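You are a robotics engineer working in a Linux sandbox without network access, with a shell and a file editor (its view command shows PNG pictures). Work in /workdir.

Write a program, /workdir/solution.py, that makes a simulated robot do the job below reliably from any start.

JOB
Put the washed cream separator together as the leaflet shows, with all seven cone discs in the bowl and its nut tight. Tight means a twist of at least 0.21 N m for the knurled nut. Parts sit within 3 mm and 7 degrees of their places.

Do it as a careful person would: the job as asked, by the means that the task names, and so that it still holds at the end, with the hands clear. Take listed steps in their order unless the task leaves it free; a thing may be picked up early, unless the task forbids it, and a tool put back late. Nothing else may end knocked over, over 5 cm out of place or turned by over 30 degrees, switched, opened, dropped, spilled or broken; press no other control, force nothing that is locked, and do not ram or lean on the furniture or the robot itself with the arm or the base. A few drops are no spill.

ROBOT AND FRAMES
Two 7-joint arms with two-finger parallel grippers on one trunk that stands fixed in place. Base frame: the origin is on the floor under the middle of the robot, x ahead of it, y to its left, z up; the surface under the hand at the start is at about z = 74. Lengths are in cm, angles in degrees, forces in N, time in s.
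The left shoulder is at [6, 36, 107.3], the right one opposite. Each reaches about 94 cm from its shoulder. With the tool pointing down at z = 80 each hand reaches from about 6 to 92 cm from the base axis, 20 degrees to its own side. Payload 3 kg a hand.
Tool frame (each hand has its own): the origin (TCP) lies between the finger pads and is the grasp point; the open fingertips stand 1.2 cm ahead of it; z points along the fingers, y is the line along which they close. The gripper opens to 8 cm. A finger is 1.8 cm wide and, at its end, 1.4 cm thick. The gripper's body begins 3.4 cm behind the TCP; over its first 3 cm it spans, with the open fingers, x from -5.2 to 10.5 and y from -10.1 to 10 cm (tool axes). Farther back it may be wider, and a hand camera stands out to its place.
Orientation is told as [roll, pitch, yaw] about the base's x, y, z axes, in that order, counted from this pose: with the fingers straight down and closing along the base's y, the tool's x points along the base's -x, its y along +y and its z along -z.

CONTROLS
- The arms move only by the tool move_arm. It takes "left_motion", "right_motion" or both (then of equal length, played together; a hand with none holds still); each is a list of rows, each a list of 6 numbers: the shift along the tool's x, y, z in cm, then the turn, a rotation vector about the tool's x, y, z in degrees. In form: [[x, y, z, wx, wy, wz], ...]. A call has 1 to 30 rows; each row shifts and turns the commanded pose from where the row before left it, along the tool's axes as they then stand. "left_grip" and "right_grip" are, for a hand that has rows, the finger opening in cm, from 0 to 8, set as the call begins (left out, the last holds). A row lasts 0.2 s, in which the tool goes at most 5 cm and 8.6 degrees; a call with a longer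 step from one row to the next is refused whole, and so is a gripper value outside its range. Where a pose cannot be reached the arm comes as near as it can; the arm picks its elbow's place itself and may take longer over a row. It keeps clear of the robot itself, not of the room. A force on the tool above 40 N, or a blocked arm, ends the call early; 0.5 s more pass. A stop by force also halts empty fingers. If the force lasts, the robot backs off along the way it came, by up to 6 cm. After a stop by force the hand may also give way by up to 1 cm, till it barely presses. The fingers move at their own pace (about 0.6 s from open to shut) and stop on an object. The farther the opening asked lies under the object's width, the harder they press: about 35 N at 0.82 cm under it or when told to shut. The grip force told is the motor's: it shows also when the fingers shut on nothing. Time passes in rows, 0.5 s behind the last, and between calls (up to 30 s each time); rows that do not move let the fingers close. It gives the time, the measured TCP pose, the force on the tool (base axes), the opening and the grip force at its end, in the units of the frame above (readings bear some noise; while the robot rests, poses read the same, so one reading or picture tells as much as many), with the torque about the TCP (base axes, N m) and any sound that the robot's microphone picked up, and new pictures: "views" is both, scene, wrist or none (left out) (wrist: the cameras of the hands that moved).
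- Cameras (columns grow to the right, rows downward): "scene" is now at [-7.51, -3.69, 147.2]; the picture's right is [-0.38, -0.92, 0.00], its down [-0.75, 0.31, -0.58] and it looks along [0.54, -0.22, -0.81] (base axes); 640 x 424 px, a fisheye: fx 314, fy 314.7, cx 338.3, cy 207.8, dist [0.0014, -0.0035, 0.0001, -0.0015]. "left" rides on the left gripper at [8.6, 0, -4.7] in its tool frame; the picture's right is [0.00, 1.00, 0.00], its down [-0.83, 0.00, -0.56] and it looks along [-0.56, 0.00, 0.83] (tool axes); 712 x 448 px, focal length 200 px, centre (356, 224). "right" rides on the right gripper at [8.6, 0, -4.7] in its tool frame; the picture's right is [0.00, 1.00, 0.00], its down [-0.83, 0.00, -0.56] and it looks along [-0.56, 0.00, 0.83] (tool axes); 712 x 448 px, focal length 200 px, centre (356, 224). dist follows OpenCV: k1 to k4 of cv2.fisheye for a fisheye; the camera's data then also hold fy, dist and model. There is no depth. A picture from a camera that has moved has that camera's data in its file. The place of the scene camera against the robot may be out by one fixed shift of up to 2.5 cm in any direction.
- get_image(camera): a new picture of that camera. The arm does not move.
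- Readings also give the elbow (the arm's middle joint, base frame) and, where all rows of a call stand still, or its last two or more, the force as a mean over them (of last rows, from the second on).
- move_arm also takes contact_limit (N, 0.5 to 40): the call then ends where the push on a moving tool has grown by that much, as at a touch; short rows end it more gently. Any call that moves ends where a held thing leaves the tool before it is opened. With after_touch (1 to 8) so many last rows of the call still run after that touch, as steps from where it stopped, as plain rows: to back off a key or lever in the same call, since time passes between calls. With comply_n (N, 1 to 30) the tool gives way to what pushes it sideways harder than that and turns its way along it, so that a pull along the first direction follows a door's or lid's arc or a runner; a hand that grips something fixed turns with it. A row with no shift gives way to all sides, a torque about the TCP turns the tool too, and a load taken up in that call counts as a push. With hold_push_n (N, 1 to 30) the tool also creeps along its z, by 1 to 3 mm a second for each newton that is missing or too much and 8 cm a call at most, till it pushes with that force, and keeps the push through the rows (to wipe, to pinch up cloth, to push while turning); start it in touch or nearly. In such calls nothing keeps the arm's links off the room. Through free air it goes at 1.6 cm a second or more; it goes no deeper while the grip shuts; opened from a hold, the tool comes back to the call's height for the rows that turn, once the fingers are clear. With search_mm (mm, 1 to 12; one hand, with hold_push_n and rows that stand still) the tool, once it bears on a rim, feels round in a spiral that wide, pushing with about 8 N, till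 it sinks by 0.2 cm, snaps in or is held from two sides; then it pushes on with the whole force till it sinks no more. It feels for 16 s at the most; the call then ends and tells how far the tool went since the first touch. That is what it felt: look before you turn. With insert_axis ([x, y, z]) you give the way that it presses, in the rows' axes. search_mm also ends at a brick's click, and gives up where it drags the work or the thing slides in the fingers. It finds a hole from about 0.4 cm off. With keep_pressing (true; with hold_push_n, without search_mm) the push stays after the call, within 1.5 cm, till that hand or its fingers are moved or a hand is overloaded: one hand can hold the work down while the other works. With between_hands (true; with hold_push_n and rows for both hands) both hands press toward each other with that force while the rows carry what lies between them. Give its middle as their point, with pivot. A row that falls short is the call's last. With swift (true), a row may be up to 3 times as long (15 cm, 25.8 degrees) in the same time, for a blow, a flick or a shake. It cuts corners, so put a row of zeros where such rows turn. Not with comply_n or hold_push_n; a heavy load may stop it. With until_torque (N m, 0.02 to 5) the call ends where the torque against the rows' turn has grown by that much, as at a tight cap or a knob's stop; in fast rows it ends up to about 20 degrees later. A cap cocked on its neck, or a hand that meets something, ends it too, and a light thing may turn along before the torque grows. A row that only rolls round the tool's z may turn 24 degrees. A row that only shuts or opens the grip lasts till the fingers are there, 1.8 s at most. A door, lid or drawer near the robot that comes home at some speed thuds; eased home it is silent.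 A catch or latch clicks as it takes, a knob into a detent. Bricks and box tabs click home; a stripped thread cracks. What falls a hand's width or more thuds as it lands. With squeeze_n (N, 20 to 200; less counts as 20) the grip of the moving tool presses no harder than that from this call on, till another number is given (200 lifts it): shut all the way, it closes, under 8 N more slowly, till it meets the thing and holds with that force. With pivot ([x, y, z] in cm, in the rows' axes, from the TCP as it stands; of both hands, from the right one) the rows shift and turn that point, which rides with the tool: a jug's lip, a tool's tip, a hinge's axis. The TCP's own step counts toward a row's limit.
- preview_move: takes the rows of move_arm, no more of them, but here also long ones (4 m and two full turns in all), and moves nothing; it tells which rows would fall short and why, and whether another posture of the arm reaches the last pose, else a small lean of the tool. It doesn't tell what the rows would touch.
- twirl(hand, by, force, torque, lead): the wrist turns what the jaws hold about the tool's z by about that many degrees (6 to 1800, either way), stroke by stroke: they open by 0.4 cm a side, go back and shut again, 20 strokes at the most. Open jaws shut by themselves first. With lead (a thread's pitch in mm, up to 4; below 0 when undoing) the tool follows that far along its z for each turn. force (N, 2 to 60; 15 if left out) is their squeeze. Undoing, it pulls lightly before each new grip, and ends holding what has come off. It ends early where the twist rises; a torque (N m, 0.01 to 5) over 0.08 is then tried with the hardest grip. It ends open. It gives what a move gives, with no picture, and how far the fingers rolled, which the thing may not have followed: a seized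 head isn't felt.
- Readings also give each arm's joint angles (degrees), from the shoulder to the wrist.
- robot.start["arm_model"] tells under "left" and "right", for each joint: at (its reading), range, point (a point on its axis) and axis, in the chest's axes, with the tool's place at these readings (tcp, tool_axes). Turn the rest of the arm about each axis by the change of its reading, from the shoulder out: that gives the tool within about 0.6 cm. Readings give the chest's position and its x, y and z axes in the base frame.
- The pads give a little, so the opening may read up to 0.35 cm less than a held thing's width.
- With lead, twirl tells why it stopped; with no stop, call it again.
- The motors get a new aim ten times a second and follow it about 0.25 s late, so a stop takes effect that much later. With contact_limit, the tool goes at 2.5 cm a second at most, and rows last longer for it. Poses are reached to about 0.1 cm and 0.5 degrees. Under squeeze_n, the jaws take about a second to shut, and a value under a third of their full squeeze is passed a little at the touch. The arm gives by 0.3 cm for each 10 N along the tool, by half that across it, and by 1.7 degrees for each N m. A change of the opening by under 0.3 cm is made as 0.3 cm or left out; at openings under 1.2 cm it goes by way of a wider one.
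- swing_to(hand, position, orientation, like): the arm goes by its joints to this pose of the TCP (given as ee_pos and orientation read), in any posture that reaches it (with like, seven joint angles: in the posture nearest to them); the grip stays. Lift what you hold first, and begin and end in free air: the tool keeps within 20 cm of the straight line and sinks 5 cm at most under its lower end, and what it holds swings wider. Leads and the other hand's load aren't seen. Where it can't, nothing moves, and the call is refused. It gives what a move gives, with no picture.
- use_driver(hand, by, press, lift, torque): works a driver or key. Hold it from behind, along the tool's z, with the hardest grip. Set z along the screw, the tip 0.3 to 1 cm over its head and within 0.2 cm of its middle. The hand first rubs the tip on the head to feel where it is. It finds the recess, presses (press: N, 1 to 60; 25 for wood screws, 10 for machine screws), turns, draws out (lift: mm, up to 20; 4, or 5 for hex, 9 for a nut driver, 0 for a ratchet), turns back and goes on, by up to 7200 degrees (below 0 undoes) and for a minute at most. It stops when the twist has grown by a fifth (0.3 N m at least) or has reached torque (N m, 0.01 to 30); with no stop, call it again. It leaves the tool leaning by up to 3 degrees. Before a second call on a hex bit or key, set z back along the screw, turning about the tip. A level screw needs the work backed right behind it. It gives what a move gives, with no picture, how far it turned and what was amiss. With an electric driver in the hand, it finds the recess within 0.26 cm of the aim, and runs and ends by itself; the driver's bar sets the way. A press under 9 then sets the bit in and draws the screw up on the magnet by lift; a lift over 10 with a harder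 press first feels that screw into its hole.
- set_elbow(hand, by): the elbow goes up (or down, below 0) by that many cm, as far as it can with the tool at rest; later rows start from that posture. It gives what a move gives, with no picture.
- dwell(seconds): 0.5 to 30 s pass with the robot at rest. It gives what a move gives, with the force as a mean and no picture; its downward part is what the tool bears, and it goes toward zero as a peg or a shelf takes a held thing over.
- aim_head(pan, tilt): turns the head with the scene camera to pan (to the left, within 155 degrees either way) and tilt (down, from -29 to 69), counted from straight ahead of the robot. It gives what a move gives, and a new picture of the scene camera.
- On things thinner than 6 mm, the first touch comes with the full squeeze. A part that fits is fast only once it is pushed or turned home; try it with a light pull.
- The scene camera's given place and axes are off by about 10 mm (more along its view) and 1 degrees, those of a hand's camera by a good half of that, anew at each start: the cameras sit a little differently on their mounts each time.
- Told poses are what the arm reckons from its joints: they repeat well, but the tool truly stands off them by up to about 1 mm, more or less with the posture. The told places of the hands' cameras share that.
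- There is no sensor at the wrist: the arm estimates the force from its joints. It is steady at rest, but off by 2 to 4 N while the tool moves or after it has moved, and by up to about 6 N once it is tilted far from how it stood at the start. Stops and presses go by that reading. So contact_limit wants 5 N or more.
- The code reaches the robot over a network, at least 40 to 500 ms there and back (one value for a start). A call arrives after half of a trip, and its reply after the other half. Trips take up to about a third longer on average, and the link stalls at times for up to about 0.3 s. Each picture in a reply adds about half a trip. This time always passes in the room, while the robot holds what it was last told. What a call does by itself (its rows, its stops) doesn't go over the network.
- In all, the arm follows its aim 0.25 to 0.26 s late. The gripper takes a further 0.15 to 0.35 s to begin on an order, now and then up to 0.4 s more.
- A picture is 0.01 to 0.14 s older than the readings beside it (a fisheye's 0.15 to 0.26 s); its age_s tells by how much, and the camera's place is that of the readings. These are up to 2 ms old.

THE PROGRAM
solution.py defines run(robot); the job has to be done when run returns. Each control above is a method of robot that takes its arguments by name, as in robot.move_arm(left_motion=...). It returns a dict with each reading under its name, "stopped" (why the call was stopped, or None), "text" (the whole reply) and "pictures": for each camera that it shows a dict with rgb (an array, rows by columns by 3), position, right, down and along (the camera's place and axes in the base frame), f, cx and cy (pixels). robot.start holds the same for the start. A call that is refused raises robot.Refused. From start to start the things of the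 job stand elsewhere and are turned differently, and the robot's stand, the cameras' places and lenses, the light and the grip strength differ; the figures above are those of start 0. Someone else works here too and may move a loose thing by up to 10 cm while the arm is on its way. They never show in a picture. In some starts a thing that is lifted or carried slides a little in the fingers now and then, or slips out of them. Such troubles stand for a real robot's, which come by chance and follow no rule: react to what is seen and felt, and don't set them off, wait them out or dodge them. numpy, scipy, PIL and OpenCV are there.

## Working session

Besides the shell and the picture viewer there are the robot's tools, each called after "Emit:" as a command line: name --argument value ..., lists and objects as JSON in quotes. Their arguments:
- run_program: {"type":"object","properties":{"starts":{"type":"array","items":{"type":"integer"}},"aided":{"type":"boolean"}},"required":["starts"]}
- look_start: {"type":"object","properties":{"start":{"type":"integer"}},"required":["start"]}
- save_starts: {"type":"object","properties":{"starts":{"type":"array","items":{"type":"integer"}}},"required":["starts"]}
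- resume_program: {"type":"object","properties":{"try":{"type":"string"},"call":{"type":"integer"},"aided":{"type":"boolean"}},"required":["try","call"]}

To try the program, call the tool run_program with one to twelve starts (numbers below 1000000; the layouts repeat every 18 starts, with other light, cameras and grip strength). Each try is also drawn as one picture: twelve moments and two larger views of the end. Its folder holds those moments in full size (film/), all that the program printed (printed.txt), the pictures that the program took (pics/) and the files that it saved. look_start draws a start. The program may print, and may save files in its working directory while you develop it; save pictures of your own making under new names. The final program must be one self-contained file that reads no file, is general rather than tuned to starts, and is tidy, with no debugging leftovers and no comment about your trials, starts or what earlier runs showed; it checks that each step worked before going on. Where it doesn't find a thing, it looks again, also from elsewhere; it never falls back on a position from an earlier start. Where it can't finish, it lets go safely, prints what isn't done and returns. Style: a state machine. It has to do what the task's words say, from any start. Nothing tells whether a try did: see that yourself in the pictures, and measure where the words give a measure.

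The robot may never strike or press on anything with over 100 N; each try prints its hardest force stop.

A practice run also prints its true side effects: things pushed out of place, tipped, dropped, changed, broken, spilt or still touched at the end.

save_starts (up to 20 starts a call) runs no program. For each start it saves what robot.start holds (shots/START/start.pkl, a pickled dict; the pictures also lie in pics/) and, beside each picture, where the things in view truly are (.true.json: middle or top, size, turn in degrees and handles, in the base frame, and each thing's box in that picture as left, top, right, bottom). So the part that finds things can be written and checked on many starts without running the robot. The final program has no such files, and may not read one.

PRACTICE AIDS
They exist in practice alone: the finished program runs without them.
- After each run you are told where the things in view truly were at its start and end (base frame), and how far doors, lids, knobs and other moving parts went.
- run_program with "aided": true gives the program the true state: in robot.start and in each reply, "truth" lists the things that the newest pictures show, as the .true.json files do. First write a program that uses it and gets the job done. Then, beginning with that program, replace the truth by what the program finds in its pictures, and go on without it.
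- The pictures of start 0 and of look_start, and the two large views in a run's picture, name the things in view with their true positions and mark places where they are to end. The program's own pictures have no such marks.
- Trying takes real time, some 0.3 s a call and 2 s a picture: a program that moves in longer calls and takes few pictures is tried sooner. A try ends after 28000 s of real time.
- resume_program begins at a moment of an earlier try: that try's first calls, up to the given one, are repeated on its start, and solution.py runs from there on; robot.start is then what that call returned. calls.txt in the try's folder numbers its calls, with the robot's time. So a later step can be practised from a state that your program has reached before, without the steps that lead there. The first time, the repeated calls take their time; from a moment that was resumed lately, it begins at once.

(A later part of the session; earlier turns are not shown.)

Emit:
run_program --starts '[144,145,146,147,148,149,150,151,152,153,154,155]'

```text
start 144: the program ran to its end; ended at 856 s after 342 calls; force stops 1, the hardest at 75 N; side effects: none; picture: runs/068_start144/film.png
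truly, at the start (base frame, cm): bowl base middle [80.5, -8.8, 78.6], turned 111.0 degrees; rubber ring middle [77.5, 14.2, 76.1], turned -61.0 degrees; cone disc middle [64.1, 23.9, 77.0], turned -108.0 degrees; cone disc middle [61.8, 17.0, 77.0], turned -108.0 degrees; cone disc middle [59.5, 10.2, 77.0], turned -108.0 degrees; cone disc middle [57.3, 3.4, 77.0], turned -108.0 degrees; cone disc middle [56.8, 26.3, 77.0], turned -108.0 degrees; cone disc middle [54.6, 19.4, 77.0], turned -108.0 degrees; cone disc middle [52.3, 12.6, 77.0], turned -108.0 degrees; necked disc middle [50.1, 5.7, 77.4], turned -108.0 degrees; bowl hood middle [59.2, 36.0, 77.0], turned 12.0 degrees; milk spout middle [76.2, -28.6, 76.8], turned -152.0 degrees; cream spout middle [57.3, -28.6, 76.2], turned -104.0 degrees; float chamber middle [62.6, -48.4, 75.7], turned 15.0 degrees; float middle [44.6, -14.8, 74.8], turned -1.0 degrees; milk vat middle [83.7, -47.9, 77.1], turned -72.0 degrees
truly, at the end (base frame, cm): milk spout middle [64.3, -5.3, 82.7], turned 136.0 degrees; cream spout middle [64.3, -8.7, 87.1], turned -134.0 degrees; float chamber middle [65.9, -6.9, 90.3], turned 1.0 degrees; milk vat middle [65.8, -6.9, 94.4], turned -94.0 degrees; vat stopper middle [65.8, -6.9, 96.0], turned -69.0 degrees
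The separator is put together, and its nut is tight.

start 145: the program ran to its end; ended at 807 s after 332 calls; force stops 0; side effects: none; picture: runs/068_start145/film.png
truly, at the start (base frame, cm): bowl base middle [45.5, -3.4, 78.6], turned 160.0 degrees; rubber ring middle [67.6, 22.8, 76.1], turned -99.0 degrees; cone disc middle [52.8, 32.0, 77.0], turned -89.0 degrees; cone disc middle [52.9, 24.8, 77.0], turned -89.0 degrees; cone disc middle [53.0, 17.6, 77.0], turned -89.0 degrees; cone disc middle [53.1, 10.4, 77.0], turned -89.0 degrees; cone disc middle [45.2, 31.9, 77.0], turned -89.0 degrees; cone disc middle [45.3, 24.7, 77.0], turned -89.0 degrees; cone disc middle [45.4, 17.5, 77.0], turned -89.0 degrees; necked disc middle [45.5, 10.3, 77.4], turned -89.0 degrees; bowl hood middle [63.7, 40.6, 77.0], turned -91.0 degrees; milk spout middle [62.7, -20.6, 76.8], turned -139.0 degrees; cream spout middle [48.4, -20.9, 76.2], turned -123.0 degrees; float chamber middle [57.7, -37.7, 75.7], turned 90.0 degrees; float middle [69.7, -2.1, 74.8], turned 68.0 degrees; milk vat middle [74.0, -42.3, 77.1], turned -112.0 degrees
truly, at the end (base frame, cm): milk spout middle [54.2, -0.3, 82.7], turned 135.0 degrees; cream spout middle [54.2, -3.8, 87.1], turned -135.0 degrees; float chamber middle [55.9, -2.0, 90.3], turned -176.0 degrees; milk vat middle [55.8, -1.9, 94.4], turned -73.0 degrees; vat stopper middle [55.9, -2.0, 96.0], turned -129.0 degrees; draining board middle [49.2, 21.2, 76.2], turned -89.0 degrees
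The separator is put together, and its nut is tight.

start 146: the program ran to its end; ended at 992 s after 467 calls; force stops 0; side effects: none; picture: runs/068_start146/film.png
truly, at the start (base frame, cm): bowl base middle [54.6, -5.7, 78.6], turned 171.0 degrees; rubber ring middle [78.6, 19.3, 76.1], turned -64.0 degrees; cone disc middle [64.2, 33.7, 77.0], turned -89.0 degrees; cone disc middle [64.4, 26.5, 77.0], turned -89.0 degrees; cone disc middle [64.6, 19.3, 77.0], turned -89.0 degrees; cone disc middle [64.7, 12.1, 77.0], turned -89.0 degrees; cone disc middle [56.6, 33.6, 77.0], turned -89.0 degrees; cone disc middle [56.8, 26.4, 77.0], turned -89.0 degrees; cone disc middle [57.0, 19.2, 77.0], turned -89.0 degrees; necked disc middle [57.1, 12.0, 77.4], turned -89.0 degrees; bowl hood middle [57.9, 44.5, 77.0], turned -35.0 degrees; milk spout middle [78.3, -21.1, 76.8], turned 76.0 degrees; cream spout middle [59.5, -25.4, 76.2], turned -140.0 degrees; float chamber middle [61.9, -47.6, 75.7], turned 88.0 degrees; float middle [47.8, 9.9, 74.8], turned 87.0 degrees; milk vat middle [78.6, -42.3, 77.1], turned 79.0 degrees
truly, at the end (base frame, cm): milk spout middle [64.3, -0.2, 82.7], turned 135.0 degrees; cream spout middle [64.4, -3.8, 87.1], turned -135.0 degrees; float chamber middle [66.1, -2.1, 90.3], turned 57.0 degrees; milk vat middle [66.1, -2.0, 94.4], turned 117.0 degrees; vat stopper middle [66.2, -2.0, 96.0], turned -87.0 degrees
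The separator is put together, and its nut is tight.

start 147: the program ran to its end; ended at 972 s after 423 calls; force stops 0; side effects: none; picture: runs/068_start147/film.png
truly, at the start (base frame, cm): bowl base middle [65.6, 2.8, 78.6], turned 129.0 degrees; rubber ring middle [63.7, 22.3, 76.1], turned -89.0 degrees; cone disc middle [47.5, 39.0, 77.0], turned -85.0 degrees; cone disc middle [48.1, 31.9, 77.0], turned -85.0 degrees; cone disc middle [48.7, 24.7, 77.0], turned -85.0 degrees; cone disc middle [49.3, 17.5, 77.0], turned -85.0 degrees; cone disc middle [39.9, 38.4, 77.0], turned -85.0 degrees; cone disc middle [40.5, 31.2, 77.0], turned -85.0 degrees; cone disc middle [41.1, 24.0, 77.0], turned -85.0 degrees; necked disc middle [41.8, 16.9, 77.4], turned -85.0 degrees; bowl hood middle [60.8, 39.3, 77.0], turned 86.0 degrees; milk spout middle [61.6, -15.1, 76.8], turned -73.0 degrees; cream spout middle [42.3, -26.1, 76.2], turned -91.0 degrees; float chamber middle [38.9, -43.8, 75.7], turned 48.0 degrees; float middle [32.0, -6.6, 74.8], turned 128.0 degrees; milk vat middle [59.3, -36.1, 77.1], turned 113.0 degrees
truly, at the end (base frame, cm): milk spout middle [49.4, -0.2, 82.7], turned 132.0 degrees; cream spout middle [49.3, -3.9, 87.1], turned -135.0 degrees; float chamber middle [51.0, -2.1, 90.3], turned 121.0 degrees; milk vat middle [50.9, -2.1, 94.4], turned 87.0 degrees; vat stopper middle [50.9, -2.1, 96.0], turned -118.0 degrees; draining board middle [44.6, 27.9, 76.2], turned -85.0 degrees
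The separator is put together, and its nut is tight.

start 148: the program ran to its end; ended at 745 s after 332 calls; force stops 0; side effects: none; picture: runs/068_start148/film.png
truly, at the start (base frame, cm): bowl base middle [89.2, 16.4, 78.6], turned 88.0 degrees; rubber ring middle [78.7, 11.3, 76.1], turned -93.0 degrees; cone disc middle [63.3, 27.2, 77.0], turned -86.0 degrees; cone disc middle [63.8, 20.0, 77.0], turned -86.0 degrees; cone disc middle [64.3, 12.8, 77.0], turned -86.0 degrees; cone disc middle [64.8, 5.7, 77.0], turned -86.0 degrees; cone disc middle [55.7, 26.7, 77.0], turned -86.0 degrees; cone disc middle [56.2, 19.5, 77.0], turned -86.0 degrees; cone disc middle [56.7, 12.3, 77.0], turned -86.0 degrees; necked disc middle [57.2, 5.2, 77.4], turned -86.0 degrees; bowl hood middle [81.7, 30.7, 77.0], turned 152.0 degrees; milk spout middle [75.4, -25.4, 76.8], turned -92.0 degrees; cream spout middle [59.9, -33.1, 76.2], turned -71.0 degrees; float chamber middle [62.2, -60.7, 75.7], turned -135.0 degrees; float middle [78.0, -12.8, 74.8], turned 82.0 degrees; milk vat middle [83.7, -48.0, 77.1], turned 178.0 degrees
truly, at the end (base frame, cm): milk spout middle [64.2, -10.2, 82.7], turned 135.0 degrees; cream spout middle [64.2, -13.6, 87.1], turned -135.0 degrees; float chamber middle [65.8, -11.9, 90.3], turned -129.0 degrees; milk vat middle [65.8, -11.9, 94.4], turned 154.0 degrees; vat stopper middle [65.8, -11.9, 96.0], turned -115.0 degrees
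The separator is put together, and its nut is tight.

start 149: the program ran to its end; ended at 878 s after 434 calls; force stops 0; side effects: none; picture: runs/068_start149/film.png
truly, at the start (base frame, cm): bowl base middle [83.5, 7.4, 78.6], turned -4.0 degrees; rubber ring middle [74.2, 21.7, 76.1], turned -89.0 degrees; cone disc middle [61.6, 33.2, 77.0], turned -87.0 degrees; cone disc middle [62.0, 26.1, 77.0], turned -87.0 degrees; cone disc middle [62.4, 18.9, 77.0], turned -87.0 degrees; cone disc middle [62.8, 11.7, 77.0], turned -87.0 degrees; cone disc middle [54.0, 32.8, 77.0], turned -87.0 degrees; cone disc middle [54.4, 25.6, 77.0], turned -87.0 degrees; cone disc middle [54.8, 18.4, 77.0], turned -87.0 degrees; necked disc middle [55.2, 11.3, 77.4], turned -87.0 degrees; bowl hood middle [83.0, 41.9, 77.0], turned -72.0 degrees; milk spout middle [77.5, -13.3, 76.8], turned -107.0 degrees; cream spout middle [59.2, -26.1, 76.2], turned 81.0 degrees; float chamber middle [55.9, -42.9, 75.7], turned 74.0 degrees; float middle [47.8, -25.7, 74.8], turned 161.0 degrees; milk vat middle [75.0, -34.8, 77.1], turned -3.0 degrees
truly, at the end (base frame, cm): milk spout middle [64.3, -0.3, 82.7], turned 135.0 degrees; cream spout middle [64.2, -3.8, 87.1], turned -135.0 degrees; float chamber middle [65.9, -1.9, 90.3], turned 34.0 degrees; milk vat middle [65.9, -1.9, 94.4], turned 26.0 degrees; vat stopper middle [65.9, -1.9, 96.0], turned -113.0 degrees
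The separator is put together, and its nut is tight.

start 150: the program ran to its end; ended at 1136 s after 578 calls; force stops 0; side effects: none; picture: runs/068_start150/film.png
truly, at the start (base frame, cm): bowl base middle [87.8, 4.2, 78.6], turned -47.0 degrees; rubber ring middle [81.1, 28.7, 76.1], turned -91.0 degrees; cone disc middle [66.3, 37.5, 77.0], turned -80.0 degrees; cone disc middle [67.5, 30.5, 77.0], turned -80.0 degrees; cone disc middle [68.8, 23.4, 77.0], turned -80.0 degrees; cone disc middle [70.1, 16.3, 77.0], turned -80.0 degrees; cone disc middle [58.8, 36.2, 77.0], turned -80.0 degrees; cone disc middle [60.1, 29.1, 77.0], turned -80.0 degrees; cone disc middle [61.3, 22.0, 77.0], turned -80.0 degrees; necked disc middle [62.6, 14.9, 77.4], turned -80.0 degrees; bowl hood middle [90.9, 52.9, 77.0], turned 61.0 degrees; milk spout middle [77.8, -13.6, 76.8], turned -142.0 degrees; cream spout middle [59.4, -4.0, 76.2], turned 91.0 degrees; float chamber middle [64.6, -41.0, 75.7], turned -178.0 degrees; float middle [59.5, -22.2, 74.8], turned -152.0 degrees; milk vat middle [84.2, -36.0, 77.1], turned 100.0 degrees
truly, at the end (base frame, cm): milk spout middle [69.3, 4.8, 82.7], turned 136.0 degrees; cream spout middle [69.3, 1.2, 87.1], turned -134.0 degrees; float chamber middle [71.0, 3.0, 90.3], turned -157.0 degrees; milk vat middle [71.0, 3.0, 94.4], turned 143.0 degrees; vat stopper middle [71.1, 3.0, 96.0], turned -122.0 degrees
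The stack has been jolted; its top is put on afresh.
The separator is put together, and its nut is tight.

start 151: the program ran to its end; ended at 886 s after 344 calls; force stops 0; side effects: none; picture: runs/068_start151/film.png
truly, at the start (base frame, cm): bowl base middle [80.1, -9.1, 78.6], turned -82.0 degrees; rubber ring middle [76.3, 20.0, 76.1], turned -96.0 degrees; cone disc middle [65.1, 30.8, 77.0], turned -92.0 degrees; cone disc middle [64.8, 23.6, 77.0], turned -92.0 degrees; cone disc middle [64.5, 16.4, 77.0], turned -92.0 degrees; cone disc middle [64.2, 9.2, 77.0], turned -92.0 degrees; cone disc middle [57.5, 31.1, 77.0], turned -92.0 degrees; cone disc middle [57.2, 23.9, 77.0], turned -92.0 degrees; cone disc middle [56.9, 16.7, 77.0], turned -92.0 degrees; necked disc middle [56.6, 9.5, 77.4], turned -92.0 degrees; bowl hood middle [73.1, 42.2, 77.0], turned -158.0 degrees; milk spout middle [75.9, -22.3, 76.8], turned 168.0 degrees; cream spout middle [52.5, -20.6, 76.2], turned -156.0 degrees; float chamber middle [56.6, -50.8, 75.7], turned 160.0 degrees; float middle [52.2, -7.1, 74.8], turned -9.0 degrees; milk vat middle [77.1, -43.8, 77.1], turned -86.0 degrees
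truly, at the end (base frame, cm): milk spout middle [64.3, -5.3, 82.7], turned 135.0 degrees; cream spout middle [64.3, -8.9, 87.1], turned -135.0 degrees; float chamber middle [66.0, -7.0, 90.3], turned 136.0 degrees; milk vat middle [66.1, -7.0, 94.4], turned -53.0 degrees; vat stopper middle [66.0, -7.0, 96.0], turned -126.0 degrees
The separator is put together, and its nut is tight.

start 152: the program ran to its end; ended at 1403 s after 663 calls; force stops 1, the hardest at 214 N; side effects: none; picture: runs/068_start152/film.png
truly, at the start (base frame, cm): bowl base middle [89.7, 26.2, 78.6], turned 70.0 degrees; rubber ring middle [77.3, 22.7, 76.1], turned -106.0 degrees; cone disc middle [62.3, 36.6, 77.0], turned -92.0 degrees; cone disc middle [62.1, 29.4, 77.0], turned -92.0 degrees; cone disc middle [61.8, 22.2, 77.0], turned -92.0 degrees; cone disc middle [61.6, 15.0, 77.0], turned -92.0 degrees; cone disc middle [54.8, 36.9, 77.0], turned -92.0 degrees; cone disc middle [54.5, 29.7, 77.0], turned -92.0 degrees; cone disc middle [54.2, 22.5, 77.0], turned -92.0 degrees; necked disc middle [54.0, 15.3, 77.4], turned -92.0 degrees; bowl hood middle [87.5, 1.6, 77.0], turned -84.0 degrees; milk spout middle [75.9, -16.6, 76.8], turned 95.0 degrees; cream spout middle [58.4, -16.5, 76.2], turned -76.0 degrees; float chamber middle [61.1, -38.5, 75.7], turned -9.0 degrees; float middle [61.0, -2.4, 74.8], turned -133.0 degrees; milk vat middle [93.9, -36.2, 77.1], turned 162.0 degrees
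truly, at the end (base frame, cm): bowl base middle [71.0, -2.0, 84.6], turned -4.0 degrees; bowl hood middle [71.0, -2.1, 84.9], turned -159.0 degrees; milk spout middle [69.3, -0.2, 82.7], turned 135.0 degrees; cream spout middle [69.3, -3.8, 87.1], turned -135.0 degrees; float chamber middle [71.0, -2.0, 90.3], turned 101.0 degrees; float middle [71.1, -1.9, 90.5], turned -109.0 degrees; milk vat middle [71.0, -1.9, 94.4], turned 130.0 degrees; vat stopper middle [71.0, -1.9, 96.0], turned -127.0 degrees; knurled nut middle [71.0, -2.0, 88.6], turned 95.0 degrees
The stack has been jolted; its top is put on afresh.
The separator is put together, and its nut is tight.

start 153: the program ran to its end; ended at 1092 s after 539 calls; force stops 0; side effects: none; picture: runs/068_start153/film.png
truly, at the start (base frame, cm): bowl base middle [81.3, -21.2, 78.6], turned -37.0 degrees; rubber ring middle [80.3, -1.8, 76.1], turned -55.0 degrees; cone disc middle [56.2, 23.3, 77.0], turned -79.0 degrees; cone disc middle [57.6, 16.2, 77.0], turned -79.0 degrees; cone disc middle [58.9, 9.1, 77.0], turned -79.0 degrees; cone disc middle [60.3, 2.1, 77.0], turned -79.0 degrees; cone disc middle [48.7, 21.8, 77.0], turned -79.0 degrees; cone disc middle [50.1, 14.7, 77.0], turned -79.0 degrees; cone disc middle [51.5, 7.7, 77.0], turned -79.0 degrees; necked disc middle [52.8, 0.6, 77.4], turned -79.0 degrees; bowl hood middle [83.1, 22.2, 77.0], turned 96.0 degrees; milk spout middle [69.4, -36.1, 76.8], turned 91.0 degrees; cream spout middle [52.8, -34.5, 76.2], turned -48.0 degrees; float chamber middle [61.8, -58.8, 75.7], turned -145.0 degrees; float middle [57.2, -13.8, 74.8], turned 5.0 degrees; milk vat middle [85.7, -45.7, 77.1], turned -16.0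 degrees
truly, at the end (base frame, cm): bowl base middle [66.0, -17.0, 84.6], turned -4.0 degrees; bowl hood middle [66.0, -16.9, 84.9], turned 37.0 degrees; milk spout middle [64.3, -15.2, 82.7], turned 135.0 degrees; cream spout middle [64.4, -18.7, 87.1], turned -135.0 degrees; float chamber middle [66.2, -16.8, 90.3], turned -86.0 degrees; milk vat middle [66.1, -16.8, 94.4], turned -68.0 degrees; vat stopper middle [66.2, -16.8, 96.0], turned 5.0 degrees; draining board middle [54.5, 11.9, 76.2], turned -79.0 degrees
The stack has been jolted; its top is put on afresh.
The separator is put together, and its nut is tight.

start 154: the program ran to its end; ended at 846 s after 359 calls; force stops 0; side effects: none; picture: runs/068_start154/film.png
truly, at the start (base frame, cm): bowl base middle [66.6, -8.2, 78.6], turned -89.0 degrees; rubber ring middle [62.3, 18.6, 76.1], turned -95.0 degrees; cone disc middle [46.1, 29.2, 77.0], turned -90.0 degrees; cone disc middle [46.1, 22.0, 77.0], turned -90.0 degrees; cone disc middle [46.0, 14.8, 77.0], turned -90.0 degrees; cone disc middle [46.0, 7.6, 77.0], turned -90.0 degrees; cone disc middle [38.5, 29.3, 77.0], turned -90.0 degrees; cone disc middle [38.5, 22.1, 77.0], turned -90.0 degrees; cone disc middle [38.4, 14.9, 77.0], turned -90.0 degrees; necked disc middle [38.4, 7.7, 77.4], turned -90.0 degrees; bowl hood middle [50.5, 38.7, 77.0], turned 66.0 degrees; milk spout middle [66.1, -27.3, 76.8], turned -70.0 degrees; cream spout middle [45.3, -28.2, 76.2], turned -116.0 degrees; float chamber middle [34.7, -45.5, 75.7], turned -4.0 degrees; float middle [38.5, -11.1, 74.8], turned 87.0 degrees; milk vat middle [52.9, -49.1, 77.1], turned 152.0 degrees
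truly, at the end (base frame, cm): milk spout middle [49.3, -5.2, 82.7], turned 135.0 degrees; cream spout middle [49.3, -8.6, 87.1], turned -135.0 degrees; float chamber middle [51.1, -6.9, 90.3], turned 34.0 degrees; milk vat middle [51.1, -6.9, 94.4], turned 123.0 degrees; vat stopper middle [51.1, -7.0, 96.0], turned -127.0 degrees; draining board middle [42.2, 18.4, 76.2], turned -90.0 degrees
The separator is put together, and its nut is tight.

start 155: the program ran to its end; ended at 878 s after 386 calls; force stops 0; side effects: none; picture: runs/068_start155/film.png
truly, at the start (base frame, cm): bowl base middle [74.5, 10.5, 78.7], turned -148.0 degrees; rubber ring middle [74.7, 23.8, 76.1], turned -95.0 degrees; cone disc middle [61.7, 41.9, 77.0], turned -98.0 degrees; cone disc middle [60.7, 34.7, 77.0], turned -98.0 degrees; cone disc middle [59.8, 27.6, 77.0], turned -98.0 degrees; cone disc middle [58.8, 20.5, 77.0], turned -98.0 degrees; cone disc middle [54.2, 42.9, 77.0], turned -98.0 degrees; cone disc middle [53.2, 35.8, 77.0], turned -98.0 degrees; cone disc middle [52.2, 28.6, 77.0], turned -98.0 degrees; necked disc middle [51.2, 21.5, 77.4], turned -98.0 degrees; bowl hood middle [82.5, 41.9, 77.0], turned 151.0 degrees; milk spout middle [83.4, -5.0, 76.8], turned 85.0 degrees; cream spout middle [62.7, -19.2, 76.2], turned -144.0 degrees; float chamber middle [52.7, -44.0, 75.7], turned 124.0 degrees; float middle [53.8, 1.8, 74.8], turned 15.0 degrees; milk vat middle [74.7, -45.2, 77.1], turned -168.0 degrees
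truly, at the end (base frame, cm): milk spout middle [64.3, 4.8, 82.7], turned 135.0 degrees; cream spout middle [64.3, 1.2, 87.1], turned -135.0 degrees; float chamber middle [66.0, 3.0, 90.3], turned 111.0 degrees; milk vat middle [65.9, 2.9, 94.4], turned -116.0 degrees; vat stopper middle [66.0, 3.0, 96.0], turned -117.0 degrees; draining board middle [56.5, 31.7, 76.2], turned -98.0 degrees
The separator is put together, and its nut is tight.
```

```bash
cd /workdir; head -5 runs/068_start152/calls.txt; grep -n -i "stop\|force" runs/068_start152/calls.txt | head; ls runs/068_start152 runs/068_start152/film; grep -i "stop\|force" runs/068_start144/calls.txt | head
```

```text
1 2.1 s move_arm
2 4.9 s move_arm
3 7.4 s move_arm
4 10.1 s move_arm
5 15.6 s move_arm
runs/068_start152:
calls.txt
film
film.png
pics
printed.txt
solution.py

runs/068_start152/film:
00_0s.png
01_41s.png
02_109s.png
03_164s.png
04_227s.png
05_321s.png
06_399s.png
07_613s.png
08_869s.png
09_1082s.png
10_1264s.png
11_1403s.png
```

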